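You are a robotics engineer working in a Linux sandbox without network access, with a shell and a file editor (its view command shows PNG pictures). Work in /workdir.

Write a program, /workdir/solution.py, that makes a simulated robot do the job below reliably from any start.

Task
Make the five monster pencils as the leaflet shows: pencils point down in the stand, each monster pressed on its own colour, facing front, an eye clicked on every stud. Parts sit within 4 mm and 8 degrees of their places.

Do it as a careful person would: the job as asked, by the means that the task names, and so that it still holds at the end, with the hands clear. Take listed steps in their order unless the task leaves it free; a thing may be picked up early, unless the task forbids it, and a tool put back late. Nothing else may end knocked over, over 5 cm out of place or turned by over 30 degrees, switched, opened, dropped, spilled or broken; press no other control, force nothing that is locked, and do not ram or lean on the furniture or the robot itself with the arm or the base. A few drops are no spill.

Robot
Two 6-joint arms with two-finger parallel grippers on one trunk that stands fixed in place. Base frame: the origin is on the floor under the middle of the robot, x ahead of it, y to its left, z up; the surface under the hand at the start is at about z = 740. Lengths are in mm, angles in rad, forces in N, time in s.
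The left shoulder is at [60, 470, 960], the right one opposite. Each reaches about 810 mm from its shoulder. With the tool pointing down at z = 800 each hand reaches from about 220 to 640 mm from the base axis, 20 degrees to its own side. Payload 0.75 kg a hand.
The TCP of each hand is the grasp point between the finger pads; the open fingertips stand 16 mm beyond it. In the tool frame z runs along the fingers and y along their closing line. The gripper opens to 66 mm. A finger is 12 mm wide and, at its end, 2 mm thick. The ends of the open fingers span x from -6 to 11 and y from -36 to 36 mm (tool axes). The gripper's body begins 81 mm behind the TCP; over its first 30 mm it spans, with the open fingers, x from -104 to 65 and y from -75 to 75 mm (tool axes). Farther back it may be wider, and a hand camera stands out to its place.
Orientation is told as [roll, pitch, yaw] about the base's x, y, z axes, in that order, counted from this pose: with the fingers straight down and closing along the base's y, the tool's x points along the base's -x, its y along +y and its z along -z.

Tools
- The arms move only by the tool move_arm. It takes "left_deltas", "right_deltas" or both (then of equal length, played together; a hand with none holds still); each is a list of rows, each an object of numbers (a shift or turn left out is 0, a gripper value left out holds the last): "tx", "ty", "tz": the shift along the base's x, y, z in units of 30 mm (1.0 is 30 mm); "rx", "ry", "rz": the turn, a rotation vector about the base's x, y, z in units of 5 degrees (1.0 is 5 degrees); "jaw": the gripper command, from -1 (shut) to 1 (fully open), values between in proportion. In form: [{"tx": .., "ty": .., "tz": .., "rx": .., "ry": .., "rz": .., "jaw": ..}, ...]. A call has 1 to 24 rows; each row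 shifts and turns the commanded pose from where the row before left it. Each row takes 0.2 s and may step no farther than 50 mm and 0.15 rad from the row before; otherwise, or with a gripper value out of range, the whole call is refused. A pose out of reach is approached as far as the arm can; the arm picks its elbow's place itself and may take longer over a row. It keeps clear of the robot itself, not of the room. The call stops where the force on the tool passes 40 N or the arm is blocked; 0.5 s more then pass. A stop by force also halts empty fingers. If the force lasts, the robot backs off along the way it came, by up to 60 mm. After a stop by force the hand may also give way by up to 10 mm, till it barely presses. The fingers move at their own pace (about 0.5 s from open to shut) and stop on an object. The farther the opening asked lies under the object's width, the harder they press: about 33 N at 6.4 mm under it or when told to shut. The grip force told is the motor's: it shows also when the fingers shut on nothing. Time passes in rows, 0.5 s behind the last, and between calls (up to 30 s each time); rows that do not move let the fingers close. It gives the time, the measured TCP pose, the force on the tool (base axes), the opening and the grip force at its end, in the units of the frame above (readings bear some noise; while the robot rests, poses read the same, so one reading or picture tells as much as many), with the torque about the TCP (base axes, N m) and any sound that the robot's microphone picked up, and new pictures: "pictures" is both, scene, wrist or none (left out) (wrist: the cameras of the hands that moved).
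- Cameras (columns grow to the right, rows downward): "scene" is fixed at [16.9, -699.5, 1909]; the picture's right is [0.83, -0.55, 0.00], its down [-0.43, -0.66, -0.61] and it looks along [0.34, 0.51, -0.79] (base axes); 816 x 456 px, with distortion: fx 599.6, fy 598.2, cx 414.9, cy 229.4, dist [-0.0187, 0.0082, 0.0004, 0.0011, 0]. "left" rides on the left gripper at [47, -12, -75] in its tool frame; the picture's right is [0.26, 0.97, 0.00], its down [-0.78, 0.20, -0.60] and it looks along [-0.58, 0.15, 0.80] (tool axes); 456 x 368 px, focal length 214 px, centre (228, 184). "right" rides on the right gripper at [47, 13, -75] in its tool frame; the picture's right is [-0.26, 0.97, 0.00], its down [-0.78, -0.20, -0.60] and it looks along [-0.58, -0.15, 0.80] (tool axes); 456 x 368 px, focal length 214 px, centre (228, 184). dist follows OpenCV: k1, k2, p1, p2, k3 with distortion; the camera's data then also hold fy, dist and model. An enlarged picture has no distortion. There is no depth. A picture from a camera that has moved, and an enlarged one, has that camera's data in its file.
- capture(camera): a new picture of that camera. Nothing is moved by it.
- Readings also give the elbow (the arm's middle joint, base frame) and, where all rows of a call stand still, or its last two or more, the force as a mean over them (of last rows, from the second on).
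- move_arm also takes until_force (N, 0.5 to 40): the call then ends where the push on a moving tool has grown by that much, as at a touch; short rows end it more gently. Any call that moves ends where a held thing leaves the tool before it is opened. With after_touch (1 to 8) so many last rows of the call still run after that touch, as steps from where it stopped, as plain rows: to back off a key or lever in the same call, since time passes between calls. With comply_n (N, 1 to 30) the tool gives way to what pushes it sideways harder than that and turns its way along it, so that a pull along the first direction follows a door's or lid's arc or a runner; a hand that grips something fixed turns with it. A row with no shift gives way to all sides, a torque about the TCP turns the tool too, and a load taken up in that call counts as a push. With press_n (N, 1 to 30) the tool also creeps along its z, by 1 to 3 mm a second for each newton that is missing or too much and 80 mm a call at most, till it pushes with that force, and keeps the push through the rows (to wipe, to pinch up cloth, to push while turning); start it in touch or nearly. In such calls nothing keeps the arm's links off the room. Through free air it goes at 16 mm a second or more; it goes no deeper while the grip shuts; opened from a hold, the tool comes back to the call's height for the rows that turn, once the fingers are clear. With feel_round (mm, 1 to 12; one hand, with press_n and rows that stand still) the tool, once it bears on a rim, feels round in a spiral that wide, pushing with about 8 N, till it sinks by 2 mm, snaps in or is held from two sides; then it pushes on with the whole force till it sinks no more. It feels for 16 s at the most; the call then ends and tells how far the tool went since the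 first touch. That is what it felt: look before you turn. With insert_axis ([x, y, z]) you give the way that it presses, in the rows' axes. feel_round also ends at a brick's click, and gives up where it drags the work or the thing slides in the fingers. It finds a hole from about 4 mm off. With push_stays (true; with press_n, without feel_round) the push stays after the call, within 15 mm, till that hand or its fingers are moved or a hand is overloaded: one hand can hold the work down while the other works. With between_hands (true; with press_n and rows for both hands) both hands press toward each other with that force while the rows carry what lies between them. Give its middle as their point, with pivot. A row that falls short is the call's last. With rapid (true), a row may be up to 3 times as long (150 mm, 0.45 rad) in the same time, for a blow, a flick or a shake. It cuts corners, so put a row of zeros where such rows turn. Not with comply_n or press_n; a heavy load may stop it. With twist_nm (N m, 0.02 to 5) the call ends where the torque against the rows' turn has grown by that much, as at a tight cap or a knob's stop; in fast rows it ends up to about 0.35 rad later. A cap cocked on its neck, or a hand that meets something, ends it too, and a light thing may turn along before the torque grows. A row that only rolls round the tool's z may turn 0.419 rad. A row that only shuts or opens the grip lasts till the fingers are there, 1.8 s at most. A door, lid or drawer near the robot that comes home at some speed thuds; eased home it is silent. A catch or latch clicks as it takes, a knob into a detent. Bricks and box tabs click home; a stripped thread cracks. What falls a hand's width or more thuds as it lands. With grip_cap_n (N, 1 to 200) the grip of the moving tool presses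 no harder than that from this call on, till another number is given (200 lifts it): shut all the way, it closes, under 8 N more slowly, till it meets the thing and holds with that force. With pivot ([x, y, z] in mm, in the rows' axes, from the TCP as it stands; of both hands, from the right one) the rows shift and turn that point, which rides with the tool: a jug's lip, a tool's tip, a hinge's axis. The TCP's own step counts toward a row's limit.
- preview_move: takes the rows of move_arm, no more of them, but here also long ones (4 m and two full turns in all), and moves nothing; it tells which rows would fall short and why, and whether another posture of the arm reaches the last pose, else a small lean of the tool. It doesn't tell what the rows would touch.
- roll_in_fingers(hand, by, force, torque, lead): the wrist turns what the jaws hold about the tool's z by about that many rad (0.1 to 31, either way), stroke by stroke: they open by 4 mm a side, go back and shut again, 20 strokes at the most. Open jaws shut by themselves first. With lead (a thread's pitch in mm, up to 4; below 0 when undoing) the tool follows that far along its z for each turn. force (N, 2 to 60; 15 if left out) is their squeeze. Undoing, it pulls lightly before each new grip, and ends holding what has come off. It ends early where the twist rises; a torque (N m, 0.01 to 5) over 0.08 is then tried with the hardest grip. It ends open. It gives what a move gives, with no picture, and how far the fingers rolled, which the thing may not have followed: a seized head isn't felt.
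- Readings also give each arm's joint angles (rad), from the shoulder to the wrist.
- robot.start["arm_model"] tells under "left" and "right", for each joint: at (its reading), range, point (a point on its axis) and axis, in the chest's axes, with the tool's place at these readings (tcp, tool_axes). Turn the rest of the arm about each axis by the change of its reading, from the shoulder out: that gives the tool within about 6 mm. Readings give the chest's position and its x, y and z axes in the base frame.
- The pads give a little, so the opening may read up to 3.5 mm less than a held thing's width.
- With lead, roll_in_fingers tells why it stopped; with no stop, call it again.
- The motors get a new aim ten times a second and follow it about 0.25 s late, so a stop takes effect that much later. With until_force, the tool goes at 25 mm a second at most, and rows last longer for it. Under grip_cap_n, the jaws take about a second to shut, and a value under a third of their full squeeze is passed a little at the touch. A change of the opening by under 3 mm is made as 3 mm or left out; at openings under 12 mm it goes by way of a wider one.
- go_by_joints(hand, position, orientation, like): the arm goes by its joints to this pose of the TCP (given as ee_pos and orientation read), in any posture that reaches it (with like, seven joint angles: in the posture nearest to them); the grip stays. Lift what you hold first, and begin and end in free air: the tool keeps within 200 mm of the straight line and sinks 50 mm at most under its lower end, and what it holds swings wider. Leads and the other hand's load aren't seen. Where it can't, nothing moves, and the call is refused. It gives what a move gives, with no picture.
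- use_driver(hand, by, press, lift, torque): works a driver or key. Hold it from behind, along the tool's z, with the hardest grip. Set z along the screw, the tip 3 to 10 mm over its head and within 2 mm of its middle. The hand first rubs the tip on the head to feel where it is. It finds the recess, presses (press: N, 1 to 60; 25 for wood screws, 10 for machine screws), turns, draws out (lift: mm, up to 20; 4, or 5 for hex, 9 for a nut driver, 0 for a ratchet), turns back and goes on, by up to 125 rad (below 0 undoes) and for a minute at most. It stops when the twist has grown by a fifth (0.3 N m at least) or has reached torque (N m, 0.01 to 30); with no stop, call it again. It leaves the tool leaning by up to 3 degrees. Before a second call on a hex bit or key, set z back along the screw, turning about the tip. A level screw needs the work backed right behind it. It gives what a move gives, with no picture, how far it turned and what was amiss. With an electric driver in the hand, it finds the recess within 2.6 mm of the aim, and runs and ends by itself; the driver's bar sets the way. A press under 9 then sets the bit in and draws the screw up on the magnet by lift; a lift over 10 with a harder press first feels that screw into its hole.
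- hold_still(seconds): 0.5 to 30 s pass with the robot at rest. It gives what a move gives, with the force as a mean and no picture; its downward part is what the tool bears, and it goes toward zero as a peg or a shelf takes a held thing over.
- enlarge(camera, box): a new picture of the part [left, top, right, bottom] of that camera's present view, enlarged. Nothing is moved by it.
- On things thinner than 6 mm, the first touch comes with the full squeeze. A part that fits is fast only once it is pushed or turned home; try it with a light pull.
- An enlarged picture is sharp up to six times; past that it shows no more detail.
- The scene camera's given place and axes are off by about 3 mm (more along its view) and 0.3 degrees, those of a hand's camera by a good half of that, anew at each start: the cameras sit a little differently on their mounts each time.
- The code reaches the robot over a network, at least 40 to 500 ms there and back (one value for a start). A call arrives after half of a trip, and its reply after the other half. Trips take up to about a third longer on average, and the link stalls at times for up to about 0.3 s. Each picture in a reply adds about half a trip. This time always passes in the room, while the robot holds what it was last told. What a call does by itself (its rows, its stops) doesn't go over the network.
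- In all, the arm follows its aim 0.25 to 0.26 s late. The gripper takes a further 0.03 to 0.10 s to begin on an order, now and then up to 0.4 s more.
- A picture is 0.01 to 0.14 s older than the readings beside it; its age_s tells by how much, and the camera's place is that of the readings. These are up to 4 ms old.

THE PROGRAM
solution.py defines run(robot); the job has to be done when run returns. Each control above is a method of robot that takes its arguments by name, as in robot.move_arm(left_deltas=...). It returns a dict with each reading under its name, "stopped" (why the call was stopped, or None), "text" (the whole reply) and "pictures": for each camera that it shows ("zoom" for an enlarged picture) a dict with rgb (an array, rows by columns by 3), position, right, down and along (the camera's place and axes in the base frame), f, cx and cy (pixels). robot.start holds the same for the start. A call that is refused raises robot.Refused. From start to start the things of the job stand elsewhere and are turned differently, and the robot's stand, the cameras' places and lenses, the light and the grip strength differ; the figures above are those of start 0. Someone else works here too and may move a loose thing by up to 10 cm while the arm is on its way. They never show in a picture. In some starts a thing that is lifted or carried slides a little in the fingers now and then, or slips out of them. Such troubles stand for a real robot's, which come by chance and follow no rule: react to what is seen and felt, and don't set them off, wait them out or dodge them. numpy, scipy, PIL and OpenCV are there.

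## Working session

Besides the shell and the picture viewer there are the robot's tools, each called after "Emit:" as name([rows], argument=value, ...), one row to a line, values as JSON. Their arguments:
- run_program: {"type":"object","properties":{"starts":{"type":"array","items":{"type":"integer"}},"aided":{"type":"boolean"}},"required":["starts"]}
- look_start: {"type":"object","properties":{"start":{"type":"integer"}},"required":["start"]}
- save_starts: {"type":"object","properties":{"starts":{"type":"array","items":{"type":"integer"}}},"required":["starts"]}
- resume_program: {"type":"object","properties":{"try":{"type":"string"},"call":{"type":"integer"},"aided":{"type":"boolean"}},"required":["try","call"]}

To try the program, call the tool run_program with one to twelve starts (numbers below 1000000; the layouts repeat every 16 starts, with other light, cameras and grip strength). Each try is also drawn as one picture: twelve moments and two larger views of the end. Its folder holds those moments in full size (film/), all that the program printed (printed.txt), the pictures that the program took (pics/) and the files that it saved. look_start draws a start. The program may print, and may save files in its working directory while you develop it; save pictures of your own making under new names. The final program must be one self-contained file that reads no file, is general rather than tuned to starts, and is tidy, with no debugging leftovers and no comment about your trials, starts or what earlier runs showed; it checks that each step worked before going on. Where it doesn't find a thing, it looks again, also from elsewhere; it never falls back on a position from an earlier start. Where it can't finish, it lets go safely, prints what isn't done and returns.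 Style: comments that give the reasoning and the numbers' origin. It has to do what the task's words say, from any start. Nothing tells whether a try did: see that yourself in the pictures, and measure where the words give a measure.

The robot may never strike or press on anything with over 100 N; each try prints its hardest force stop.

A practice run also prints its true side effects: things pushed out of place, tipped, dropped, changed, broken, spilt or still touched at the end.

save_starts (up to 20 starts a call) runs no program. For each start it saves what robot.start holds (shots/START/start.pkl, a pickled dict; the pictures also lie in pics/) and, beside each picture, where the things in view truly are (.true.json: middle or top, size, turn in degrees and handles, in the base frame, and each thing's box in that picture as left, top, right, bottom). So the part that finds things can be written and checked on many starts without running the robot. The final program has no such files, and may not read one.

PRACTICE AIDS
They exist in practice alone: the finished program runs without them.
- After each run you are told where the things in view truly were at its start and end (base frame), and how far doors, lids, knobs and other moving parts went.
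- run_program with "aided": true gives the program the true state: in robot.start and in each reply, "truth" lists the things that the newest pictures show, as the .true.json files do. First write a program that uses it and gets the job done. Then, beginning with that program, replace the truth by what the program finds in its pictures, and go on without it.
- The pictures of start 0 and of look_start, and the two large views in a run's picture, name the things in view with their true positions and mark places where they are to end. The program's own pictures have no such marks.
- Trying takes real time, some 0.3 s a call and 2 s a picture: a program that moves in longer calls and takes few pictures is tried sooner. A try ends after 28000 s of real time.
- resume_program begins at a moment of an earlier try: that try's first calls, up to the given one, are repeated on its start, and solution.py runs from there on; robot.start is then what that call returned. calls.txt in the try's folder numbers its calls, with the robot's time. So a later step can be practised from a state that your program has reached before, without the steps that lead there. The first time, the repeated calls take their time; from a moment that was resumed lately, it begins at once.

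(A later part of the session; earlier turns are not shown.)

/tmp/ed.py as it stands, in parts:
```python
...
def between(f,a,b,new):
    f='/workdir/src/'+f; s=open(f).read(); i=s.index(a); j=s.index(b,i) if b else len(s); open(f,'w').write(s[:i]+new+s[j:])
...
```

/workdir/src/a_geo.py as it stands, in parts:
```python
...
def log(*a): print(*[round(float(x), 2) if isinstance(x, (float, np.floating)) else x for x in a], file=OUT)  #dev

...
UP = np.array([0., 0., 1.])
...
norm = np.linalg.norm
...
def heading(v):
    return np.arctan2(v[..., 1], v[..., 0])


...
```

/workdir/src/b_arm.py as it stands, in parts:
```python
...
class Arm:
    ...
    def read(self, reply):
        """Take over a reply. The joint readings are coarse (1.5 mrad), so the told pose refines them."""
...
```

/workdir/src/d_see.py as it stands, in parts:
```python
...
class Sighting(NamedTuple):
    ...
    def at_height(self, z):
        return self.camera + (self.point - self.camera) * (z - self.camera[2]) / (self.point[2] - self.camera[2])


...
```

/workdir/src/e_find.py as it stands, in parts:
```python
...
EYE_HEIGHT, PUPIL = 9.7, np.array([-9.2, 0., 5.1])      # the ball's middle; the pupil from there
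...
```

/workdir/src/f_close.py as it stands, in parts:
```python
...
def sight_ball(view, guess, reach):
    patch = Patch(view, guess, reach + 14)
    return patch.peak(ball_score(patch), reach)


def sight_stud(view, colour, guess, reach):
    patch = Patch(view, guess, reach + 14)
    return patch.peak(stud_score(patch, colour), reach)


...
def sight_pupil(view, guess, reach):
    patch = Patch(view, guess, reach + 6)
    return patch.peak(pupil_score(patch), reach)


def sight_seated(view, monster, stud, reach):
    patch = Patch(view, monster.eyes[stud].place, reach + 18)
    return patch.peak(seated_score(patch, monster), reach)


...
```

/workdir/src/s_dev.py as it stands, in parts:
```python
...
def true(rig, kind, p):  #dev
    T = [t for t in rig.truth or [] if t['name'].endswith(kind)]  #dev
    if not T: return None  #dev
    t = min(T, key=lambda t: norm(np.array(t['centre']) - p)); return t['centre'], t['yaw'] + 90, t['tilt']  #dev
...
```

```bash
cd /workdir && cat src/h_plan.py src/s_dev.py && cat dev/fake.py && sed -n 1,107p src/a_geo.py | grep -n "^def \|^class \|^[A-Z_, ]* = " 
```

```text
# ---------------------------------------------------------------- choosing poses

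LIFT = 50.      # a monster's peg is 28 deep in it


def near(solids, point, within):
    return [s for s in solids if distance(point, [s]) < within]


def vantage(arm, points, rises, wish, hidden_by, keep_off):
    """Joint angles for a look at the first of the points that shows them all, and their cost.

    The line of sight rises by one of `rises` (degrees); `wish` puts a cost on its direction. It
    lies in the plane between the open fingers, 10 to 50 degrees off the tool's axis, which may
    be spun round it. It has to pass `hidden_by`, and the arm has to keep off `keep_off`.
    """
    side, rise, far, off, spin = combinations(np.arange(36), rises, (135, 170, 220, 290, 380),
                                              (10, 30, 50), np.arange(-120, 121, 30.))
    frame = turn(2, np.radians(10 * side)) @ turn(1, -np.radians(rise))
    sight, R = frame[:, :, 0], frame @ turn(0, np.radians(spin)) @ tool(0, 90 - off)
    camera = points[0] - far[:, None] * sight
    p = camera - R @ arm.mount[0]
    q = arm.joints(p, R)
    cost = (arm.strain(q) + 0.12 * np.nan_to_num(np.abs(q - arm.q).sum(1)) + (far - 135) / 90
            + 0.1 * (np.abs(spin) / 90 + np.abs(off - 30) / 20) + wish(sight) + arm.rig.whim(12)[side // 3])
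    order = np.flatnonzero(np.isfinite(cost))
    for point in points:
        cost[order] += 4 * ramp(arm.outlook(((point - p[order])[:, None] @ R[order])[:, 0]), 25, 0) ** 2
    order = order[np.argsort(cost[order])]
    line = points[0] + np.linspace(0.06, 1, 30)[:, None, None] * (camera[order] - points[0])
    order = order[distance(line, near(hidden_by, points[0], 380)).min(0) > 5]
    for first in range(0, len(order), 80):
        some = order[first:first + 80]
        some = some[arm.clearance(q[some], keep_off, OPEN) > 16]
        if len(some):
            return q[some[0]], cost[some[0]]
    return None, np.inf


def grips_for(kind):
    """The ways to hold a kind of part, a cost for each, and the opening to come at it with.

    The pads' middle is at x 2.5, and the fingers end at z 16.
    """
    if kind == 'pencil':        # 10 behind its middle, which is between the rack's rails
        tilt, depth = combinations((70, 80, 90, 60), (8, 13, 15))
        R, cost = tool(0, tilt), np.abs(tilt - 70) / 40 + (depth - 8) / 5
        at = np.c_[np.full(len(R), 2.5), 0 * depth, depth] - 10 * R[:, 2]
        return Grip(at, np.swapaxes(R, 1, 2)), cost, 26.
    if kind == 'monster':       # across its width or its depth, as square as may be
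        face, askew, tilt = combinations((0, 90, -90, 180), np.arange(-24, 25, 6.), (28, 34, 40, 46, 52, 60))
        R, cost = tool(face + askew, tilt), (askew / 24) ** 2 + 0.2 * (face % 180 > 0) + ((tilt - 38) / 20) ** 2
        return Grip(np.tile([2.5, 0, 6], (len(R), 1)), np.swapaxes(R, 1, 2)), cost, 60.
    # An eye: a pad had better miss the pupil, 3 in radius. Past a roll of 105 the camera can't see
    # under the eye. The fingers reach as far past its middle as keeps their lowest corner 2.8 over its foot.
    azimuth, tilt, roll = combinations(np.arange(-180, 180, 10.), np.arange(12, 53, 8.), np.arange(-105, 106, 15.))
    R = tool(azimuth, tilt, roll)
    past = (EYE_HEIGHT - 2.8 - np.abs(R[:, 2, :2]) @ [6, 16.5]) / -R[:, 2, 2]
    pupil = np.abs(R[:, :, 1] @ PUPIL)
    cost = 0.3 * (roll / 90) ** 2 + 0.4 * ramp(pupil, 5.5, 7) ** 2 + 6 * (pupil > 7.1) + 0.3 * ramp(past, 5, 3)
    at, fit = np.c_[np.full(len(R), 2.5), 0 * past, 16 - np.minimum(past, 5.5)], (past > 3.2) & (pupil < 8.3)
    return Grip(at[fit], np.swapaxes(R[fit], 1, 2)), cost[fit], 28.


def effort(arm, grips, place, axes, solids, gap, rise=LIFT):
    """For each grip, the cost of holding a part at a pose and `rise` over it; infinite if it can't be.

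    A nearly straight elbow and a turned forearm both make fine moves and pushes go astray.
    Fingertips may come close to the mat; from other things the hand should keep 8.
    """
    p, R = grips.pose(place, axes)
    q, above = arm.joints(p, R), arm.joints(p + rise * UP, R)
    elbow = np.minimum(q[..., 2], above[..., 2])
    awkward = 2.5 * ramp(elbow, 1.2, 0.75) ** 2 + 0.3 * (np.abs(q[..., 3]) + np.abs(q - above).sum(-1))
    cost = np.where(elbow > 0.75, arm.strain(q) + arm.strain(above) + awkward, np.inf)
    reached = np.isfinite(cost)
    room, over_mat = (arm.clearance(q[reached], some, gap) for some in (near(solids[1:], place, 250), solids[:1]))
    tight = 4 * ramp(room, 8, 0) ** 3 + ramp(over_mat, 3, -1) ** 2
    cost[reached] += np.where((room > 0.5) & (over_mat > -0.5), tight, np.inf)
    return cost


def efforts(rig, kind, place, axes, solids, rise=LIFT):
    """The effort for each arm and each grip of a kind of part."""
    grips, _, gap = grips_for(kind)
    return np.array([effort(arm, grips, place, axes, solids, gap, rise) for arm in rig.arms])


def taking(rig, part):
    """The cost of taking a part where it is, for each arm and grip."""
    return grips_for(part.kind)[1] + efforts(rig, part.kind, part.place, part.axes, rig.world.solids([part]))


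def cheapest(rig, part, costs):
    """The arm and the grip with the least cost."""
    if not np.isfinite(costs.min()):
        raise Trouble('no hand can bring the %s to its place' % part)
    side, index = np.unravel_index(np.argmin(costs + 0.5 * rig.whim(costs.shape)), costs.shape)
    grip = grips_for(part.kind)[0].only(index)
    log('  grip', part, rig.arms[side].name, 'az', np.degrees(heading(grip.axes[2])), 'tilt', np.degrees(np.arccos(-grip.axes[2, 2])), 'slant', np.degrees(grip.axes[1, 2]), 'xz', grip.axes[0, 2], 'cost', costs.min())  #dev
    return rig.arms[side], grip


def stops(world, part):
    """Poses of a part at rest on the mat (upright, but a pencil lying) with room for a hand round it.

    The mat reaches 195 in front of the stand's middle.
    """
    x, y = combinations((-95, -120, -145, -165), np.arange(-160, 161, 40))
    spots = world.holes[2] + np.c_[x, y, 0 * x] @ world.front().T
    spots[:, 2] = world.level + {'pencil': 3.5, 'monster': -SOCKET, 'eye': EYE_HEIGHT}[part.kind]
    others = world.solids([part])[1:] + [solid(blank, radius=15) for blank in world.blanks]
    balls = part.balls()
    room = distance(spots + 10 * UP, others)
    poses = [(spot, lying(axes[:, 0]) if part.kind == 'pencil' else axes)
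             for spot in spots[room > min(45, room.max() - 8)] for axes in turn(2, np.radians(np.arange(-180, 180, 30)))]
    return [(place, axes) for place, axes in poses
            if (distance(place + balls[:, :3] @ axes.T, near(others, place, 110)) > balls[:, 3] + 12).all()]


class Plan(NamedTuple):
    """What it costs to bring a part to its place; what each arm and grip costs at first; its stop on the mat."""
    cost: float
    taking: np.ndarray
    stop: tuple


def choose(rig, part, placing):
    """The arm and grip to take a part with; and a pose on the mat, if it has to change grips there.

    `placing` is the cost of doing the job with each arm and grip. A change costs 1, and is
    looked for only where the best single grip is a bad one.
    """
    world, (grips, liking, gap), first = rig.world, grips_for(part.kind), taking(rig, part)
    useful, solids = np.isfinite(np.minimum(first, placing)).any(0), world.solids([part])

    def by_way_of(stop, solids):
        there = np.full(first.shape, np.inf)
        there[:, useful] = [effort(arm, grips.only(useful), *stop, solids, gap) for arm in rig.arms]
        return Plan(np.min(first + there) + np.min(liking + there + placing) + 1, first + there, stop)

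    best = Plan(np.min(first + placing), first + placing, None)
    direct = best.cost  #dev
    if best.cost > 4:       # ranked on a bare table first, which is quicker
        for hope in sorted((by_way_of(stop, solids[:3]) for stop in stops(world, part)), key=lambda plan: plan.cost):
            if hope.cost < best.cost:
                best = min(best, by_way_of(hope.stop, solids), key=lambda plan: plan.cost)
    cost, stop = best.cost, best.stop  #dev
    log('  choose', cost, direct, stop and (stop[0], np.degrees(heading(stop[1][:, 0])).round()))  #dev
    return *cheapest(rig, part, best.taking), best.stop


def checkpoint(rig, name):  #dev
    robot, rig.robot = rig.robot, None  #dev
    import io  #dev
    class P(pickle.Pickler):  #dev
        def persistent_id(s, o): return o.__name__ if isinstance(o, type) and o in (Rig, Arm, World, Part, Grip) else None  #dev
    def flat(o):  #dev
        return dict(o.__dict__)  #dev
    parts = rig.world.parts(); W = flat(rig.world)  #dev
    for k in ('pencils', 'monsters', 'eyes'): W.pop(k)  #dev
    A = [{**flat(a), 'rig': None, 'held': parts.index(a.held) if a.held else None, 'grip': a.grip and tuple(a.grip), 'imprint': None} for a in rig.arms]  #dev
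    pickle.dump((rig.calls, W, [{**flat(p), 'eyes': {k: parts.index(e) for k, e in p.eyes.items()}} for p in parts], A, getattr(rig, 'memo', {})), open('ck_%s.pkl' % name, 'wb')); rig.robot = robot  #dev
    log('CHECKPOINT', name, rig.calls)  #dev
def restore(robot, blob):  #dev
    import base64  #dev
    calls, W, P, A, memo = pickle.loads(base64.b64decode(blob)); w = World(); w.__dict__.update(W); parts = []  #dev
    for d in P:  #dev
        p = Part.__new__(Part); p.__dict__.update(d); parts.append(p)  #dev
        if p.kind == 'eye': w.eyes.append(p)  #dev
        else: getattr(w, p.kind + 's')[p.colour] = p  #dev
    for p in parts: p.eyes = {k: parts[i] for k, i in getattr(p, 'eyes', {}).items()}; p.doubt = getattr(p, 'doubt', 0.); p.known = getattr(p, 'known', False); p.finished = getattr(p, 'finished', False); p.checked = getattr(p, 'checked', p.placed)  #dev
    w.surveyed = True  #dev
    rig = Rig.__new__(Rig); rig.robot, rig.world, rig.calls, rig.truth, rig.nviews, rig.tag, rig.memo, rig.heard = robot, w, calls, robot.start.get('truth'), 0, '', memo, ''  #dev
    rig.time = rig.failures = 0  #dev
    rig.arms = tuple(Arm.__new__(Arm) for a in A)  #dev
    for a, d in zip(rig.arms, A): a.__dict__.update(d); a.rig = rig; a.held = None if d['held'] is None else parts[d['held']]; a.grip = d['grip'] and Grip(*d['grip'])  #dev
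    return rig  #dev
def true(rig, kind, p):  #dev
    T = [t for t in rig.truth or [] if t['name'].endswith(kind)]  #dev
    if not T: return None  #dev
    t = min(T, key=lambda t: norm(np.array(t['centre']) - p)); return t['centre'], t['yaw'] + 90, t['tilt']  #dev
def gap_to_truth(rig, part):  #dev
    t = true(rig, part.kind, part.place)  #dev
    return t and norm(part.place - t[0]) < 30 and ('T', part.place - t[0], round(np.degrees(heading(part.axes[:, 0])) - t[1]), t[2])  #dev
"""kinematic smoke test without vision: python3 dev/fake.py layout"""
import sys,os
exec(open('/workdir/dev/off.py').read()); os.chdir('/tmp'); OUT=open('/tmp/fake%s.txt'%sys.argv[1],'w',buffering=1)
n=int(sys.argv[1]); d=np.r_[SHIFT[n%16],0]
class Fake:
    class Refused(Exception): pass
    def __init__(s):
        s.start=pickle.load(open(f'/workdir/shots/{n%16}/start.pkl','rb')); s.t=0; s.pics=0; s.gap={'left':66,'right':66}; s.q={}
    def move_arm(s,**k):
        r={'stopped':None,'text':''}
        for a in rig.arms:
            q=s.q.setdefault(a.name,a.reading.copy()); rows=k.get(a.name+'_deltas',[]); assert len(rows)<=24
            p,R=a.chain(q)[2:]
            for row in rows:
                t=30*np.array([row.get(x,0) for x in('tx','ty','tz')]); w=np.radians(5)*np.array([row.get(x,0) for x in('rx','ry','rz')]); assert norm(t)<50 and norm(w)<0.15,(t,w)
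                p=p+t; R=rotation(w)@R; s.t+=.2
                for _ in range(3):
                    _,_,p0,R0=a.chain(q); q=q+np.linalg.solve(a.jacobian(q),np.r_[p-p0,turn_between(R0,R)])
                if 'jaw' in row:
                    g=(row['jaw']+1)*33
                    if g<1:
                        part=min(rig.world.parts(),key=lambda P:norm(P.place-p)); g={'pencil':6,'monster':38,'eye':17.3}[part.kind]
                    s.gap[a.name]=g
            s.q[a.name]=q; x=s.__dict__.setdefault('x'+a.name,q+SAG); x=np.clip(x,q+SAG-PLAY/2,q+SAG+PLAY/2); s.__dict__['x'+a.name]=x
            _,_,p,R=a.chain(x)
            r.update({a.name+'_joint angles':np.insert(x,2,0),a.name+'_ee_pos':p,a.name+'_orientation':Rotation.from_matrix(R@DOWNWARD).as_euler('xyz'),a.name+'_finger_gap':s.gap[a.name],a.name+'_force':[0,0,0]})
            if a.held and rows and a.held.place[2]>900:
                z=(p+R@a.grip.at)[2]
                if z<{'monster':931,'eye':963,'pencil':0}[a.held.kind] and norm((p[:2]-rig.world.holes[:,:2]),axis=1).min()<30: r['text']='heard: snap'
        s.t+=.7; r['time']=s.t; return r
robot=Fake(); rig=Rig(robot,World()); _log=log; log=lambda *a: None if a[0]=="    >>" else _log(*a)
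class DV:
    def __init__(s,a): p,R=a.pose(); s.place=p+R@a.mount[0]; robot.pics+=1
def zoom(a,point,half):
    at,l=a.pixel(a.local(point))
    if (at<0).any() or (at>a.lens[2]).any(): raise Trouble('camera does not face')
    m=np.minimum(at,a.lens[2]-at).min()/l
    if m<14: log('MARGIN',m)
    return DV(a)
Arm.zoom=zoom; Arm.picture=lambda a:None; Arm.view=lambda a,p:DV(a); Rig.kept=lambda s,v:v
S=lambda v,g:Sighting(v.place,g,1.); sight_foot=lambda v,m:S(v,m.place+SOCKET*UP)
sight_ball=sight_pupil=lambda v,g,r:S(v,g); sight_stud=sight_top=sight_shaft=lambda v,c,g,r:S(v,g); sight_crown=lambda v,m,g,r,t=0:(S(v,g),0.)
face_turn=lambda v,c,p,a,t:(heading(rig.world.monsters[c].axes[:,0]),1.); inspect_pencil=lambda *a:None; checkpoint=lambda *a:None
def inspect_eye(rig,e): face(rig,e.place,(-75,-67,-59),from_above,[e]).zoom(e.place,36); e.known=True; e.move(e.place,turn(2,heading(e.axes[:,0])))
class Mosaic:
    def __init__(s,v,c,*a): s.c=c; s.at=np.zeros((1,1,2))
    ring=blur=lambda *a:1; grey=0
    def best(s,x): return s.c,1
def survey_again(*a): pass
class Imprint:
    def __init__(s,a,at,k): s.centre=at; robot.pics+=1
    def since(s,e): return np.zeros(3),1.,1.
w=rig.world; w.surveyed=True; w.holes=np.array([[525,20+66*k,805.] for k in (2,1,0,-1,-2)])+d
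old=ck('023_start7','pencils').world; w.fixtures=[f+np.r_[d-[-100,0,0],np.zeros(13)] for f in old.fixtures[:1]]
for c in COLOURS:
    w.pencils[c].move(np.array([507.,TP[c],767])+d,lying(old.pencils[c].axes[:,2] if 0 else np.array([1.,0,0]))); w.monsters[c].move(np.array([*TM[c][:2],792.])+d,turn(2,np.radians(TM[c][2]+90))); w.pegs[c]=w.monsters[c].place
    p=w.pencils[c]; w.fixtures+=[solid(p.place+p.axes@[11,0,al],(8,22,7),0,p.axes) for al in(-42,48)]+[solid(w.pegs[c]-20*UP,(0,0,20),4)]
rng=np.random.default_rng(n)
for i,xy in enumerate([(432,-120),(432,-172),(432,-223),(432,-276),(377,-145),(377,-199),(377,-250),(377,-302)]): w.eyes.append(Part('eye','white',np.r_[xy,758.7]+d,turn(2,rng.uniform(-3,3) if i==n%8 else 0.)))
rig.time=0
for a in rig.arms: a.aim=a.reading-SAG; robot.q[a.name]=a.aim.copy()
t=time.time(); work(rig); print(n,'calls',rig.calls,'sim',round(robot.t),'pics',robot.pics,'cpu',round(time.time()-t),'undone',len(undone(w)))
15:OUT = open(os.environ.get('LOGF', 'o.txt'), 'w', buffering=1)  #dev
16:def log(*a): print(*[round(float(x), 2) if isinstance(x, (float, np.floating)) else x for x in a], file=OUT)  #dev
20:UP = np.array([0., 0., 1.])
21:DOWNWARD = np.diag([-1., 1., -1.])      # the tool's axes where its orientation reads [0, 0, 0]
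25:class Trouble(Exception):
29:class Missing(Trouble):
33:class Unseen(Trouble):
37:def ramp(x, zero, one):
41:def unit(v):
45:def turn(axis, angle):
48:    R = np.zeros(np.shape(angle) + (3, 3))
56:def rotation(vector):
60:def turn_between(R0, R1):
65:def tool(azimuth, tilt, roll=0):
74:def heading(v):
78:def wrap(angle):
82:def combinations(*values):
87:def solid(centre, half=(0, 0, 0), radius=0., axes=np.eye(3)):
92:def rod(a, b, radius):
98:def distance(points, solids):
```

```bash
cd /workdir && cat /tmp/blk.py; ls runs | tail -8; for s in 139 144 148 151; do python3 /tmp/blk.py 039_start$s 2>/dev/null | head -70; done
```

```text
import re,sys,glob
for f in sorted(glob.glob('/workdir/runs/%s*/o.txt'%sys.argv[1])):
    L=open(f).read().split('\n'); on=False
    for i,l in enumerate(L):
        if l.startswith('== '): on='press_monster' in l; name=l.split()[2]
        if not on: continue
        c=lambda s: re.sub(r'\s+',' ',s.replace('array','').replace('[ ','[')).strip()
        if l.startswith('  grip '): g=c(l).split(' xz')[0]
        if l.startswith('   socket ['): print('      ',c(l))
        if 'socket is' in l: print('   ',c(l))
        if l.startswith('   hover'):
            h=c(l)
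            if '[0. 0. -0.]' in h or '[0. 0. 0.]' in h or re.search(r'\] \[-?0\. -?0\. -?0\.\]',h): print(f[-9:-6],name,g[5:])
            hov=h
        if l.startswith('   BLOCKED') or 'CLICK' in l:
            j=i-1
            while not L[j].startswith('    down'): j-=1
            k=j
            while L[k-1].startswith('    down'): k-=1
            D=[[float(x) for x in re.findall(r'-?\d+\.?\d*',c(x))] for x in L[k:j+1]]
            z=[d for d in D if d[2]<1.5]
            print('     ',l.split()[0],hov[6:100],'| at',z[0][:3] if z else None,'end',D[-1][:6])
037_start132
037_start135
037_start139
038_start132
039_start144
039_start148
039_start151
039_start155
144 green green monster left az 0.0 tilt 34.0 slant 0.0
       socket [6.7 -7.5 0. ] -0.35 frames [1.6 3.7 0.3] scores 1.0 0.71
       socket [9.9 -1.5 0. ] 0.15 frames [-0.9 2.5 0.8] scores 1.0 0.87
    socket is off by [0.2 0.6 0. ] tool [-0.2 0.6 0.1]
      CLICK [6.8 -2.6 0.4] [0. 0. 0.] ('T', ([-4.2, 1.3, -3.5]), -1, 2) ([528.0, 151.0, 842.0], -1.0, 3) | at [1.3, -1.8, 0.6] end [-0.5, 0.3, -9.5, 0.1, -0.2, 0.1]
144 purple purple monster left az -84.0 tilt 40.0 slant 0.0
       socket [5.1 -8.6 0. ] -1.42 frames [-0.4 2. -0.6] scores 1.0 0.94
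       socket [9.9 -1.7 0. ] 1.02 frames [-1.9 1.5 -0.4] scores 1.0 0.93
    socket is off by [1.2 2.2 0. ] tool [1.6 1.4 -1.3]
      CLICK [2.2 -6.5 1.6] [0. 0. 0.] ('T', ([-4.1, -0.7, -2. ]), -3, 1) ([526.0, 83.0, 842.0], -31.0, 3) | at [-0.1, 0.5, -0.9] end [-3.1, 4.6, -20.5, 1.5, 0.4, 0.0]
144 orange orange monster right az 72.0 tilt 52.0 slant 0.0
       socket [ 0. -10. 0.] -0.82 frames [3.4 -1.5 -1.4] scores 1.0 0.92
       socket [-7.8 -6.2 0. ] 1.86 frames [-0.2 1.1 0.2] scores 0.69 0.92
    socket is off by [-2.6 0.6 0. ] tool [0.1 2.7 -0.1]
      BLOCKED [5.6 -1. 1.9] [-0. 0. 0.] ('T', ([-3.4, 2.5, -0.8]), 1, 0) ([527.0, 18.0, 842.0], 60.0, 3) | at [-0.6, -0.0, 0.4] end [-0.4, 0.0, -0.9, 0.7, 0.8, 1.2]
      BLOCKED [6.9 -1.4 1.7] [-0.5 -1.5 0. ] ('T', ([-6.8, 3. , -0.9]), 2, 1) ([527.0, 18.0, 842.0], 60.0, 4 | at [0.0, 0.2, 0.2] end [0.1, 0.9, -0.7, 0.6, -0.7, -0.5]
      BLOCKED [6.7 -3.4 1.7] [0.5 1.5 -0. ] ('T', ([-6.8, 2.5, -1. ]), 3, 1) ([527.0, 18.0, 842.0], 60.0, 4) | at [0.2, 0.1, 0.9] end [1.2, 1.5, -0.9, 0.6, -0.7, -0.3]
      CLICK [7. -3.3 1.2] [-1.5 0.5 0. ] ('T', ([-6. , 2.8, -1.2]), 3, 2) ([527.0, 18.0, 842.0], 60.0, 4) | at [0.1, -0.2, 0.5] end [-0.9, -0.8, -11.8, -1.5, 1.0, 0.4]
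144 blue blue monster right az 78.0 tilt 46.0 slant 0.0
       socket [ 0. -10. 0.] 0.44 frames [3.5 -1.2 -1.6] scores 1.0 0.92
       socket [-7.9 -6.1 0. ] -0.28 frames [0.7 -0. 0.4] scores 1.0 0.96
    socket is off by [0.6 -0.4 0. ] tool [0.2 -0.7 -0.2]
      BLOCKED [0.8 -2.8 2.1] [-0. 0. -0.] ('T', ([-3.6, 3.3, -1. ]), 2, 1) ([525.0, -48.0, 842.0], -49.0, 2) | at [-0.1, -0.1, 0.2] end [0.1, -0.2, -0.5, 0.6, -0.4, 0.2]
      BLOCKED [-0. -4.4 2.2] [-0.3 -1.6 0. ] ('T', ([-3.5, 2.6, -0.4]), 2, 1) ([524.0, -49.0, 842.0], -49.0, | at [-0.5, 0.7, 0.9] end [-0.1, 0.5, -0.9, 0.4, -0.3, 0.0]
      BLOCKED [2.5 -3.7 1.9] [0.3 1.6 -0. ] ('T', ([-2.5, 3. , -1.2]), 3, 1) ([526.0, -48.0, 842.0], -47.0,  | at [0.0, -0.2, 0.4] end [0.2, 0.4, -0.6, 0.6, -0.5, -0.2]
      BLOCKED [1.1 -4.9 2.3] [-1.6 0.3 -0. ] ('T', ([-3.2, 2.6, -0.5]), 3, 1) ([525.0, -49.0, 842.0], -46.0, | at [0.0, 0.4, -0.4] end [-0.1, 0.6, -0.8, 0.3, -0.2, -0.5]
      CLICK [3.1 -4.7 2. ] [1.6 -0.3 0. ] ('T', ([-3.4, 2.8, -1. ]), 3, 1) ([526.0, -49.0, 842.0], -45.0,  | at [-0.4, -0.2, -1.2] end [0.4, 0.4, -9.0, -0.5, -0.7, -0.7]
144 red red monster right az 78.0 tilt 40.0 slant 0.0
       socket [-1.7 -9.9 0. ] 0.34 frames [1.4 -2. -1.3] scores 1.0 0.94
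       socket [-8.8 -4.8 0. ] 0.18 frames [1.4 0. 0.2] scores 1.0 0.94
    socket is off by [-0. -0.3 0. ] tool [0.2 -0. -0.2]
      CLICK [4.2 -4.2 2.4] [-0. 0. -0.] ('T', ([-3.7, 2.9, -1. ]), 1, 1) ([526.0, -115.0, 842.0], -71.0, 4 | at [1.6, -0.5, -0.2] end [-1.7, -1.6, -15.3, -1.2, 0.7, 0.4]
148 green green monster left az -78.0 tilt 40.0 slant 0.0
       socket [8.7 -4.9 0. ] 1.09 frames [0. -0.7 0.2] scores 1.0 0.95
       socket [9.3 3.6 -0. ] 0.37 frames [1.9 -0.4 0.2] scores 1.0 0.96
    socket is off by [0.7 -0.8 0. ] tool [-0.7 0.5 0.6]
      CLICK [-4. 4.3 0.1] [0. 0. 0.] ('T', ([-0.1, 1.3, 2.2]), 1, 1) ([423.0, 304.0, 842.0], 20.0, 1) | at [-0.3, -0.0, -0.5] end [-0.1, 0.2, -9.5, -0.9, 0.3, 0.1]
148 purple purple monster left az 0.0 tilt 34.0 slant 0.0
       socket [9.4 -3.4 0. ] 1.89 frames [-0.4 -0.3 0. ] scores 1.0 0.92
       socket [3.3 -9.4 0. ] 1.87 frames [-0.7 1. 0.4] scores 0.87 0.93
    socket is off by [1.4 -1.4 0. ] tool [-1.2 -1.4 0.8]
      CLICK [6.8 0.7 0.6] [0. 0. -0.] ('T', ([-1. , 0.5, 1.2]), 2, 4) ([427.0, 237.0, 842.0], 0.0, 3) | at [0.3, -0.6, 0.3] end [-0.7, 0.5, -10.9, 0.4, 0.1, 0.3]
148 orange orange monster left az 6.0 tilt 34.0 slant 0.0
       socket [10. 0.1 -0. ] 0.76 frames [-0.5 -0.6 1.8] scores 1.0 0.82
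       socket [6.4 -7.7 0. ] 0.11 frames [0. 1.6 2. ] scores 1.0 0.92
    socket is off by [0.7 0.4 0. ] tool [-0.6 0.3 0.4]
      BLOCKED [-4.8 -5.8 0. ] [-0. 0. 0.] ('T', ([1.3, 0.9, 0.1]), -1, 4) ([422.0, 168.0, 842.0], 30.0, 3) | at [-0.2, 0.2, 1.0] end [1.4, -0.9, -2.0, -0.4, -1.1, 0.1]
      BLOCKED [-5.3 -7.1 0.4] [-1.6 -0.2 0. ] ('T', ([2.4, 1. , 0.7]), -1, 5) ([422.0, 168.0, 842.0], 30.0,  | at [-0.4, -0.7, 0.3] end [1.1, -0.9, -2.4, 0.7, -0.5, 0.4]
      BLOCKED [-5.3 -9.1 0.4] [1.6 0.2 -0. ] ('T', ([2.4, 1.1, 0.9]), -1, 5) ([422.0, 167.0, 842.0], 30.0, 4 | at [-0.1, 0.5, 0.7] end [1.4, -1.1, -2.4, -0.1, -1.1, -0.4]
      NO [-4.8 -9.6 -0.3] [-0.2 1.6 0. ] ('T', ([2.1, 1. , 0.3]), -1, 5) ([422.0, 167.0, 842.0], 30.0,  | at [-0.1, -0.3, -0.8] end [-0.4, 0.8, -10.8, 1.1, 0.1, 0.6]
148 blue blue monster right az 78.0 tilt 52.0 slant 0.0
       socket [2. -9.8 0. ] 0.77 frames [-0.2 -0.9 2.2] scores 1.0 0.81
       socket [-6.4 -7.7 0. ] 2.47 frames [2.7 -1. -0.2] scores 1.0 0.88
    socket is off by [-2.1 -1.3 0. ] tool [1. 1.8 -1.3]
      BLOCKED [-2.4 11.1 0.6] [-0. 0. -0.] ('T', ([1.2, 3.5, 1.7]), -1, 1) ([423.0, 108.0, 842.0], 30.0, 4) | at [0.8, -1.4, -1.1] end [-1.4, 1.0, -1.9, 1.0, 0.2, 0.3]
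      CLICK [-3.6 12. 0.2] [-0.3 -1.6 0. ] ('T', ([-0.7, 2.2, 1.3]), -1, 1) ([423.0, 108.0, 842.0], 30.0,  | at [-0.1, -0.6, -0.1] end [0.2, -1.3, -11.9, -0.2, -1.0, -0.5]
148 red red monster right az 84.0 tilt 46.0 slant 0.0
       socket [2. -9.8 0. ] 1.61 frames [3.6 -0.8 -0.2] scores 1.0 0.97
       socket [-6.4 -7.7 0. ] 1.77 frames [3.3 -1. -0.4] scores 1.0 0.95
    socket is off by [-0.6 -1.7 0. ] tool [1.2 0.4 -1.3]
      CLICK [3.4 6. 0.6] [-0. 0. -0.] ('T', ([1.5, 3.6, 1.7]), 3, 0) ([425.0, 41.0, 842.0], 30.0, 2) | at [-0.2, -0.3, 1.4] end [-0.2, 0.7, -10.3, 0.1, 0.4, 0.3]
151 green green monster left az 0.0 tilt 34.0 slant 0.0
       socket [10. 0.3 -0. ] 1.62 frames [0.7 -0.6 0. ] scores 1.0 0.96
       socket [6.6 -7.5 0. ] 1.34 frames [0.7 0.7 0.5] scores 1.0 0.94
    socket is off by [1.6 -0.4 0. ] tool [-1.3 -0.4 0.9]
      CLICK [-1.8 4.8 0.9] [-0. 0. 0.] ('T', ([-1.6, 3. , -1.7]), -6, 4) ([424.0, 154.0, 842.0], -3.0, 2) | at [0.4, 0.4, 0.1] end [0.0, 0.5, -10.3, 0.0, 0.9, -0.6]
151 purple purple monster right az 72.0 tilt 46.0 slant 0.0
151 purple purple monster right az 72.0 tilt 46.0 slant 0.0
       socket [-6.6 -7.6 0. ] 2.1 frames [0.6 -0.2 1.8] scores 0.87 0.87
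       socket [1.5 -9.9 0. ] 3.64 frames [0.7 1.2 4. ] scores 0.91 0.86
    socket is off by [0.7 -3.4 0. ] tool [2.1 -1.7 -2.1]
      BLOCKED [9.2 0.3 1. ] [-0. 0. -0.] ('T', ([-0.3, 5.5, -2.8]), 5, 5) ([428.0, 86.0, 842.0], 0.0, 3) | at [-0.3, 0.1, -2.7] end [1.7, 0.9, -4.1, 0.2, -1.0, -0.7]
      BLOCKED [11.1 1.3 0. ] [-0.5 -1.5 0. ] ('T', ([0.3, 2.5, -2.6]), 7, 4) ([428.0, 87.0, 842.0], -1.0, 4) | at [0.4, 0.7, 0.5] end [0.6, 1.7, -3.1, -0.2, -0.4, -0.1]
      BLOCKED [10.7 3.2 0.8] [0.5 1.5 -0. ] ('T', ([1.1, 2.2, -2.7]), 7, 4) ([428.0, 87.0, 842.0], -1.0, 4) | at [0.9, -0.7, 0.1] end [-0.2, 1.5, -3.9, 0.2, -0.5, -0.3]
      BLOCKED [10.9 4.7 0.3] [-1.5 0.5 -0. ] ('T', ([1.3, 2.4, -3. ]), 7, 5) ([428.0, 88.0, 842.0], 0.0, 4) | at [-0.1, 0.6, 1.0] end [0.4, -0.0, -3.0, -0.3, -0.6, -0.4]
151 purple purple monster right az 78.0 tilt 46.0 slant 0.0
       socket [-6.5 -7.6 0. ] -2.57 frames [-0.5 0.3 -4.2] scores 1.0 0.92
       socket [1.6 -9.9 0. ] -0.24 frames [-0.8 1.1 -2.2] scores 0.87 0.95
    socket is off by [2.7 0.8 0. ] tool [-0.9 -2.4 1. ]
      BLOCKED [10.8 4. 0.5] [-0. 0. -0.] ('T', ([-0.5, 1. , 1.7]), 2, 2) ([428.0, 88.0, 842.0], 0.0, 4) | at [0.4, 0.2, 1.4] end [0.8, 0.9, 0.9, 0.9, -0.2, -0.3]
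      BLOCKED [11.1 4.6 0. ] [-0.3 -1.6 0. ] ('T', ([2.7, 1.7, 2. ]), 3, 2) ([428.0, 88.0, 842.0], 0.0, 5) | at [0.9, 0.6, 1.3] end [-0.7, 0.0, 1.4, 0.2, -0.9, -0.7]
      BLOCKED [10.7 4.8 -0. ] [0.3 1.6 -0. ] ('T', ([2.1, 1.9, 1.9]), 4, 2) ([428.0, 88.0, 842.0], 1.0, 4) | at None end [0.8, -0.1, 1.8, 0.4, -0.8, -0.6]
      BLOCKED [11.3 4.5 0.5] [-1.6 0.3 -0. ] ('T', ([2.6, 2.7, 1.7]), 4, 2) ([428.0, 88.0, 842.0], 0.0, 5) | at [1.2, 1.7, 1.1] end [1.3, 0.2, 0.6, 0.1, -0.5, -0.6]
      CLICK [11.3 4.3 0.3] [1.6 -0.3 0. ] ('T', ([2.9, 2.5, 1. ]), 4, 2) ([428.0, 88.0, 842.0], 0.0, 5) | at [0.9, -0.3, -2.7] end [-0.6, -0.3, -10.2, -0.9, 0.2, -0.2]
151 orange orange monster right az 84.0 tilt 40.0 slant 0.0
       socket [-2.1 -9.8 0. ] 0.91 frames [0.2 -0.4 0.4] scores 1.0 0.93
       socket [6.3 -7.8 0. ] -0.16 frames [3. 3.1 0.6] scores 1.0 0.95
    socket is off by [-0.9 -0.6 0. ] tool [0.6 0.9 -0.5]
      BLOCKED [-4.1 4.6 1. ] [-0. 0. 0.] ('T', ([0.1, 4.1, -0.2]), 1, 1) ([422.0, 22.0, 842.0], -3.0, 3) | at [0.1, 0.5, 0.6] end [-0.6, 0.4, -0.7, 0.9, 0.0, 0.0]
      CLICK [-5.2 4.9 0.3] [-0.2 -1.6 0. ] ('T', ([-0.8, 3. , 0.4]), 2, 1) ([422.0, 22.0, 842.0], -3.0, 3) | at [-1.9, 1.2, 1.1] end [-0.2, -1.1, -10.4, -0.6, -0.5, -0.7]
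151 blue blue monster right az 90.0 tilt 34.0 slant 0.0
       socket [-5.3 -8.5 0. ] -0.85 frames [0.4 -0.2 0.2] scores 1.0 0.96
       socket [3. -9.5 0. ] -0.34 frames [3.9 1.3 0.9] scores 1.0 0.94
    socket is off by [0.6 0.6 0. ] tool [-0.5 -0.6 0.3]
      CLICK [9.9 -4.7 0.5] [-0. 0. -0.] ('T', ([0.7, 3. , -0.7]), -1, 1) ([428.0, -48.0, 842.0], -9.0, 4) | at [-0.8, -0.1, -0.9] end [-0.6, -0.2, -11.0, -0.2, -0.2, -0.3]
151 red red monster right az 90.0 tilt 34.0 slant 0.0
       socket [-2. -9.8 0. ] -0.64 frames [0. -1.2 0.2] scores 1.0 0.69
       socket [-8.7 -4.9 0. ] -0.21 frames [-0. -2.4 -0.6] scores 1.0 0.96
    socket is off by [-0.1 0.6 0. ] tool [-0.5 0.1 0.4]
      CLICK [7.6 2. 1.3] [-0. 0. 0.] ('T', ([1. , 1.7, 0.7]), 2, 1) ([427.0, -111.0, 842.0], -32.0, 2) | at [0.0, -0.2, 0.9] end [-0.3, 1.0, -11.2, 0.5, 0.3, 0.1]
```

```bash
cd /workdir && cat > /tmp/e1.py <<'EOF'
exec(open('/workdir/dev/ed.py').read())
# 1. eye presence
between('k_job.py', "            ball = sight_ball(above, eye.place, 7)", "                world.eyes.remove(monster.eyes.pop(stud))",
"""            ball = sight_seated(above, monster, stud, 7)
            pupil = sight_pupil(above, ball.point + monster.axes @ PUPIL, 6); b = ball.at_height(eye.place[2]) - pupil.at_height(eye.place[2] + PUPIL[2]); log('   has eye', ball.score, pupil.score, np.degrees(heading(b)), norm(b[:2]), true(rig, 'eye', eye.place))  #dev
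            if ball.score < 0.18 and sight_stud(above, monster.colour, ball.point - EYE_HEIGHT * UP, 12).score > 0.4:
""")
EOF
cat dev/ed.py; sed -n 1,168p src/d_see.py | sed -n 60,168p
```

```text
def sub(f,a,b,cnt=1):
    f='/workdir/src/'+f; s=open(f).read(); assert a in s,(f,a[:60]); open(f,'w').write(s.replace(a,b,cnt))
def between(f,a,b,new):
    f='/workdir/src/'+f; s=open(f).read(); i=s.index(a); j=s.index(b,i) if b else len(s); open(f,'w').write(s[:i]+new+s[j:])
def add(f,t): open('/workdir/src/'+f,'a').write(t)
        slope, inward = (np.array(np.gradient(self.blur(image, sigma), self.step)) for image in (shade, mask))
        slope, inward = slope / (norm(slope, axis=0) + faint), inward / norm(inward, axis=0).sum()
        return sum(cv2.filter2D(a, -1, b) for a, b in zip(slope, inward))

    def best(self, score):
        """The grid point with the highest score, and that score."""
        i = np.unravel_index(np.argmax(score), score.shape)
        return self.grid[i], score[i]


class Mosaic(Sheet):
    """The median of some views on a plane, level unless told; sharp for what lies in that plane."""

    def __init__(self, views, centre, half, step, directions=np.eye(3)[:2]):
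        super().__init__(centre, directions, half, step)
        self.layers, self.usable = [], []
        for view in views:      # a view flatter than 25 degrees is mostly hidden by other things
            steep = np.abs(unit(self.grid - view.place) @ np.cross(*directions)) > 0.42
            self.usable.append(steep & (view.sample(self.grid, view.open) > 0))
            self.layers.append(np.where(self.usable[-1][..., None], view.sample(self.grid), np.uint8(255)))
        count, ranked = np.sum(self.usable, 0), np.sort(self.layers, axis=0)
        self.show(np.mean([np.take_along_axis(ranked, k[None, ..., None], 0)[0]
                           for k in (np.maximum(count - 1, 0) // 2, count // 2)], 0))
        self.seen = count >= min(2, len(views) // 3 + 1)

    def agreement(self):
        """How well the views' fine detail coincides."""
        detail = []
        for layer, usable in zip(self.layers, self.usable):
            shade = np.log(layer + np.float32(20))
            inner = cv2.erode(usable.astype(np.uint8), np.ones((int(20 / self.step),) * 2))
            detail.append((shade - self.blur(shade, 4)) * inner[..., None])
        return (np.sum(detail, 0) ** 2).sum() - np.square(detail).sum()


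def cylinder(radius, low, high, axes=np.eye(3)):
    """Points round both rims of a cylinder along the z of `axes`."""
    rim = radius * turn(2, np.arange(24) * np.pi / 12)[:, :, 0]
    return np.r_[rim + low * UP, rim + high * UP] @ axes.T


class Patch(Sheet):
    """One view round a point, upright and square to the line of sight."""

    def __init__(self, view, centre, half, step=0.2):
        self.sight = unit(centre - view.place)
        right = unit(np.cross(self.sight, UP))
        super().__init__(centre, [right, np.cross(right, self.sight)], half, step)
        self.view, self.open = view, view.sample(self.grid, view.open) > 0
        self.show(view.sample(self.grid))

    def outline(self, size, *bodies):
        """A mask, `size` to each side, of how convex bodies (as points round the origin) show here."""
        mask = np.zeros(self.offsets(size).shape[:2], np.uint8)
        for body in bodies:
            nearer = 1 / (1 + body @ self.sight / norm(self.centre - self.view.place))
            corners = (nearer[:, None] * body @ self.directions.T / self.step + len(mask) // 2) * 16
            cv2.fillConvexPoly(mask, cv2.convexHull(corners.round().astype(np.int32)), 1, shift=4)
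        return mask

    def disc(self, radius):
        return (norm(self.offsets(13 if radius > 5 else 5), axis=2) < radius).astype(np.uint8)

    def contrast(self, feature, mask, rim):
        """Round each point: the feature just within the mask's edge, less that just outside it."""
        depth = [cv2.distanceTransform(m, cv2.DIST_L2, 5) * self.step for m in (mask, 1 - mask)]
        inside, outside = (self.mean(feature, (d > 0) & (d < rim)) for d in depth)
        return inside - outside

    def seen_from(self, score, offset):
        """A score for a thing at this offset from a point, as a score for that point."""
        nearer = 1 / (1 + offset @ self.sight / norm(self.centre - self.view.place))
        shift = nearer * self.directions @ offset / self.step
        return cv2.warpAffine(score, np.c_[np.eye(2), -shift], score.shape[::-1])

    def peak(self, score, reach):
        """The middle of the score's highest peak within reach of the centre, as a sighting."""
        score = np.where(norm(self.at, axis=2) <= reach, score, 0)
        top, height = self.best(score)
        weight = np.maximum(score - 0.85 * height, 0) * (norm(self.grid - top, axis=2) < 2) + 1e-12
        self.found = np.tensordot(weight / weight.sum(), self.grid), height  #dev
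        return Sighting(self.view.place, np.tensordot(weight / weight.sum(), self.grid), height)


class Sighting(NamedTuple):
    """A line of sight from a camera through a point, and how plain the thing there was."""
    camera: np.ndarray
    point: np.ndarray
    score: float

    def nearest(self, point):
        ray = unit(self.point - self.camera)
        return self.camera + ray * (ray @ (point - self.camera))

    def at_height(self, z):
        return self.camera + (self.point - self.camera) * (z - self.camera[2]) / (self.point[2] - self.camera[2])


def meeting(sightings, guess=None):
    """Where lines of sight meet, and by how much they miss; a guess settles what they leave open."""
    places = np.array([s.camera for s in sightings])
    rays = unit(np.array([s.point for s in sightings]) - places)
    if guess is None:
        point = crossing(places, rays)
    else:
        point = crossing(np.r_[places, [guess] * 3], np.r_[rays, np.eye(3)], [1.] * len(rays) + [1e-3] * 3)
    return point, norm(np.cross(point - places, rays), axis=1).max()
```

```bash
cd /workdir && for s in 148 151; do grep -h "^== \|TROUBLE\|   monster \|has eye\|   left \|turn \[" runs/039_start$s/o.txt | sed -n '/press_monster/,$p' | sed 's/array//g; s/  */ /g' | cut -c1-210 | tail -42; done
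```

```text
== press_monster green monster time 895.8
 monster [437.1 -90.8 792.2] 9.99 pair 0.0 scores 0.8 0.49 0.59 miss 0.12 lean [0. 0.] ([430.0, -92.0, 792.0], 9.0, 0)
== turn_front green monster time 1042.3
 monster [425.9 309.5 931.4] -0.21 pair -0.41 scores 0.94 0.36 0.63 miss 0.94 lean [0. 1.5] ([425.0, 308.0, 929.0], -1.0, 2)
== press_monster purple monster time 1058.6
 monster [517.5 -51.6 793.9] 0.17 pair 2.0 scores 0.78 0.5 0.33 miss 0.39 lean [0. 0.] ([514.0, -54.0, 792.0], 0.0, 0)
 monster [332.7 91.9 776.7] 31.18 pair 32.0 scores 0.77 0.49 0.33 miss 0.27 lean [0. 0.] ([329.0, 90.0, 776.0], 32.0, 1)
== turn_front purple monster time 1338.7
 monster [435.4 238.2 930.4] -2.72 pair -2.22 scores 0.79 0.4 0.4 miss 0.09 lean [ 0. -0.4] ([432.0, 237.0, 929.0], -3.0, 3)
== press_monster orange monster time 1356.0
 monster [ 431.7 -164.5 793.4] -3.43 pair -2.0 scores 0.8 0.44 0.74 miss 0.08 lean [0. 0.] ([428.0, -166.0, 792.0], -4.0, 0)
 monster [331.7 91.2 776.7] 58.09 pair 58.0 scores 0.71 0.39 0.78 miss 0.13 lean [0. 0.] ([329.0, 89.0, 776.0], 60.0, 2)
== turn_front orange monster time 1690.2
 monster [423.9 162.2 929.2] 3.27 pair 1.86 scores 0.83 0.4 0.77 miss 0.13 lean [ 0.1 -4.3] ([422.0, 161.0, 929.0], 2.0, 4)
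== press_monster blue monster time 1707.1
 monster [ 517.1 -201.9 794.1] -15.28 pair 0.0 scores 0.88 0.58 0.36 miss 0.07 lean [0. 0.] ([513.0, -205.0, 792.0], -14.0, 0)
== turn_front blue monster time 1904.7
 monster [429.6 105.8 931.3] 2.74 pair 1.57 scores 0.87 0.46 0.32 miss 0.42 lean [ 0. -0.6] ([428.0, 105.0, 929.0], 1.0, 2)
== press_monster red monster time 1930.0
 monster [ 516.9 -126.9 793.7] 6.91 pair 6.0 scores 0.81 0.43 0.35 miss 0.02 lean [0. 0.] ([513.0, -130.0, 792.0], 5.0, 0)
== turn_front red monster time 2094.2
 monster [432.1 45.8 930.9] -1.93 pair -0.75 scores 0.66 0.41 0.3 miss 0.03 lean [0. 1.5] ([429.0, 43.0, 929.0], -2.0, 3)
== press_eye green monster time 2114.9
 left [-5.3 -1.6 -2.5] 0.18 ('T', ([6.1, 2. , 1.7]), -1, 4) ([426.0, 312.0, 929.0], 7.0, 4) ([426.0, 314.0, 961.0], 1.0, 4)
== turn_front green monster time 2220.1
TROUBLE the green monster is not where it was 1068
== turn_front green monster time 2228.1
TROUBLE the green monster is not on its pencil 1074
== press_monster green monster time 2315.3
TROUBLE the green monster is not where it was 1107
== press_monster green monster time 2409.6
TROUBLE the green monster is not where it was 1142
== press_monster green monster time 2509.0
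TROUBLE the green monster is not where it was 1178
== turn_front orange monster time 2158.1
 monster [426.4 26.9 928.1] -1.86 pair -1.26 scores 0.71 0.4 0.78 miss 0.41 lean [-0.4 2.2] ([425.0, 24.0, 929.0], -2.0, 2)
== press_monster blue monster time 2178.1
 monster [ 517.3 -351.7 791.6] -14.76 pair 0.0 scores 0.88 0.63 0.38 miss 0.0 lean [0. 0.] ([514.0, -355.0, 792.0], -14.0, 0)
== turn_front blue monster time 2328.5
 monster [436. -38. 928.2] 7.69 pair 0.86 scores 0.89 0.49 0.35 miss 0.05 lean [0. 2.3] ([433.0, -42.0, 929.0], 6.0, 4)
 turn [ 0.3 -0.9 -0.4] [-0.1 -0.1 0.3] [10.6 7. 1.3]
 monster [432.9 -38.5 928.3] -0.04 pair 0.27 scores 0.88 0.49 0.35 miss 0.13 lean [0. 2.1] ([431.0, -42.0, 929.0], -1.0, 3)
== press_monster red monster time 2401.2
 monster [ 516.6 -276.9 792.3] 5.54 pair 6.0 scores 0.61 0.51 0.31 miss 0.08 lean [0. 0.] ([515.0, -280.0, 792.0], 5.0, 0)
== turn_front red monster time 2547.3
 monster [430.1 -98.8 928.3] -1.27 pair -1.54 scores 0.61 0.46 0.28 miss 0.26 lean [0.2 4.2] ([428.0, -102.0, 929.0], -2.0, 4)
== press_eye green monster time 2568.1
 left [4.4 1.1 4.3] 0.34 ('T', ([-0.1, 3.4, 0. ]), -2, 4) ([432.0, 158.0, 929.0], 0.0, 4) ([433.0, 159.0, 961.0], -1.0, 4)
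== press_eye purple monster time 2666.4
 left [-0.8 1.4 -1. ] 0.21 ('T', ([ 1.9, 0.2, -1.8]), 0, 4) ([435.0, 85.0, 929.0], -4.0, 4) ([436.0, 74.0, 961.0], -4.0, 4)
== press_eye purple monster time 2839.2
TROUBLE the eye turned as the fingers closed 1498
== press_eye purple monster time 2990.7
 left [-0.2 -0.5 0.2] 0.48 ('T', ([-0.5, 2.3, -1.4]), 12, 4) ([435.0, 85.0, 929.0], -5.0, 4) ([437.0, 96.0, 961.0], -16.0, 4)
== press_eye orange monster time 3112.3
 left [ 1. -9.5 -2.6] 0.31 ('T', ([5.2, 5.3, 4.3]), 0, 3) ([431.0, 25.0, 929.0], 3.0, 3) ([430.0, 37.0, 960.0], -1.0, 3)
== press_eye orange monster time 3203.9
 left [-3.9 -6.2 -8.1] 0.47 ('T', ([ 3.6, 8.1, 10.4]), -9, 3) ([431.0, 25.0, 929.0], 11.0, 3) ([434.0, 15.0, 961.0], 8.0, 3)
== press_eye blue monster time 3363.6
 left [-5.4 -2.8 -5.2] 0.28 ('T', ([7.3, 6.1, 6. ]), 2, 4) ([434.0, -43.0, 929.0], 10.0, 4) ([435.0, -42.0, 961.0], -1.0, 4)
== press_eye red monster time 3497.8
 left [-5. -5.2 -0.7] 0.29 False ([420.0, -104.0, 929.0], -3.0, 4) ([436.0, -41.0, 961.0], -1.0, 5)
== press_eye red monster time 3581.2
 left [ 1.8 -5.8 -7.7] 0.61 False ([421.0, -102.0, 929.0], -2.0, 4) ([436.0, -40.0, 960.0], -1.0, 5)
== check_finished green monster time 3652.7
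TROUBLE the green monster is not where it was 1898
== check_finished green monster time 3674.0
 monster [433.5 161.3 929.7] 12.1 pair -1.82 scores 0.59 0.14 0.75 miss 0.73 lean [0.1 4.2] ([434.0, 157.0, 929.0], 6.0, 4)
TROUBLE the green monster is not as it should be 1903
== check_finished green monster time 3757.9
TROUBLE the green monster is not on its pencil 1941
== check_finished green monster time 3795.8
 monster [434.5 153.2 927.2] -18.46 pair -1.82 scores 0.48 0.12 0.59 miss 4.32 lean [-0.7 -5.5] ([434.0, 157.0, 929.0], 6.0, 4)
TROUBLE the green monster is not as it should be 1947
== check_finished green monster time 3882.0
TROUBLE the green monster is not on its pencil 1986
```

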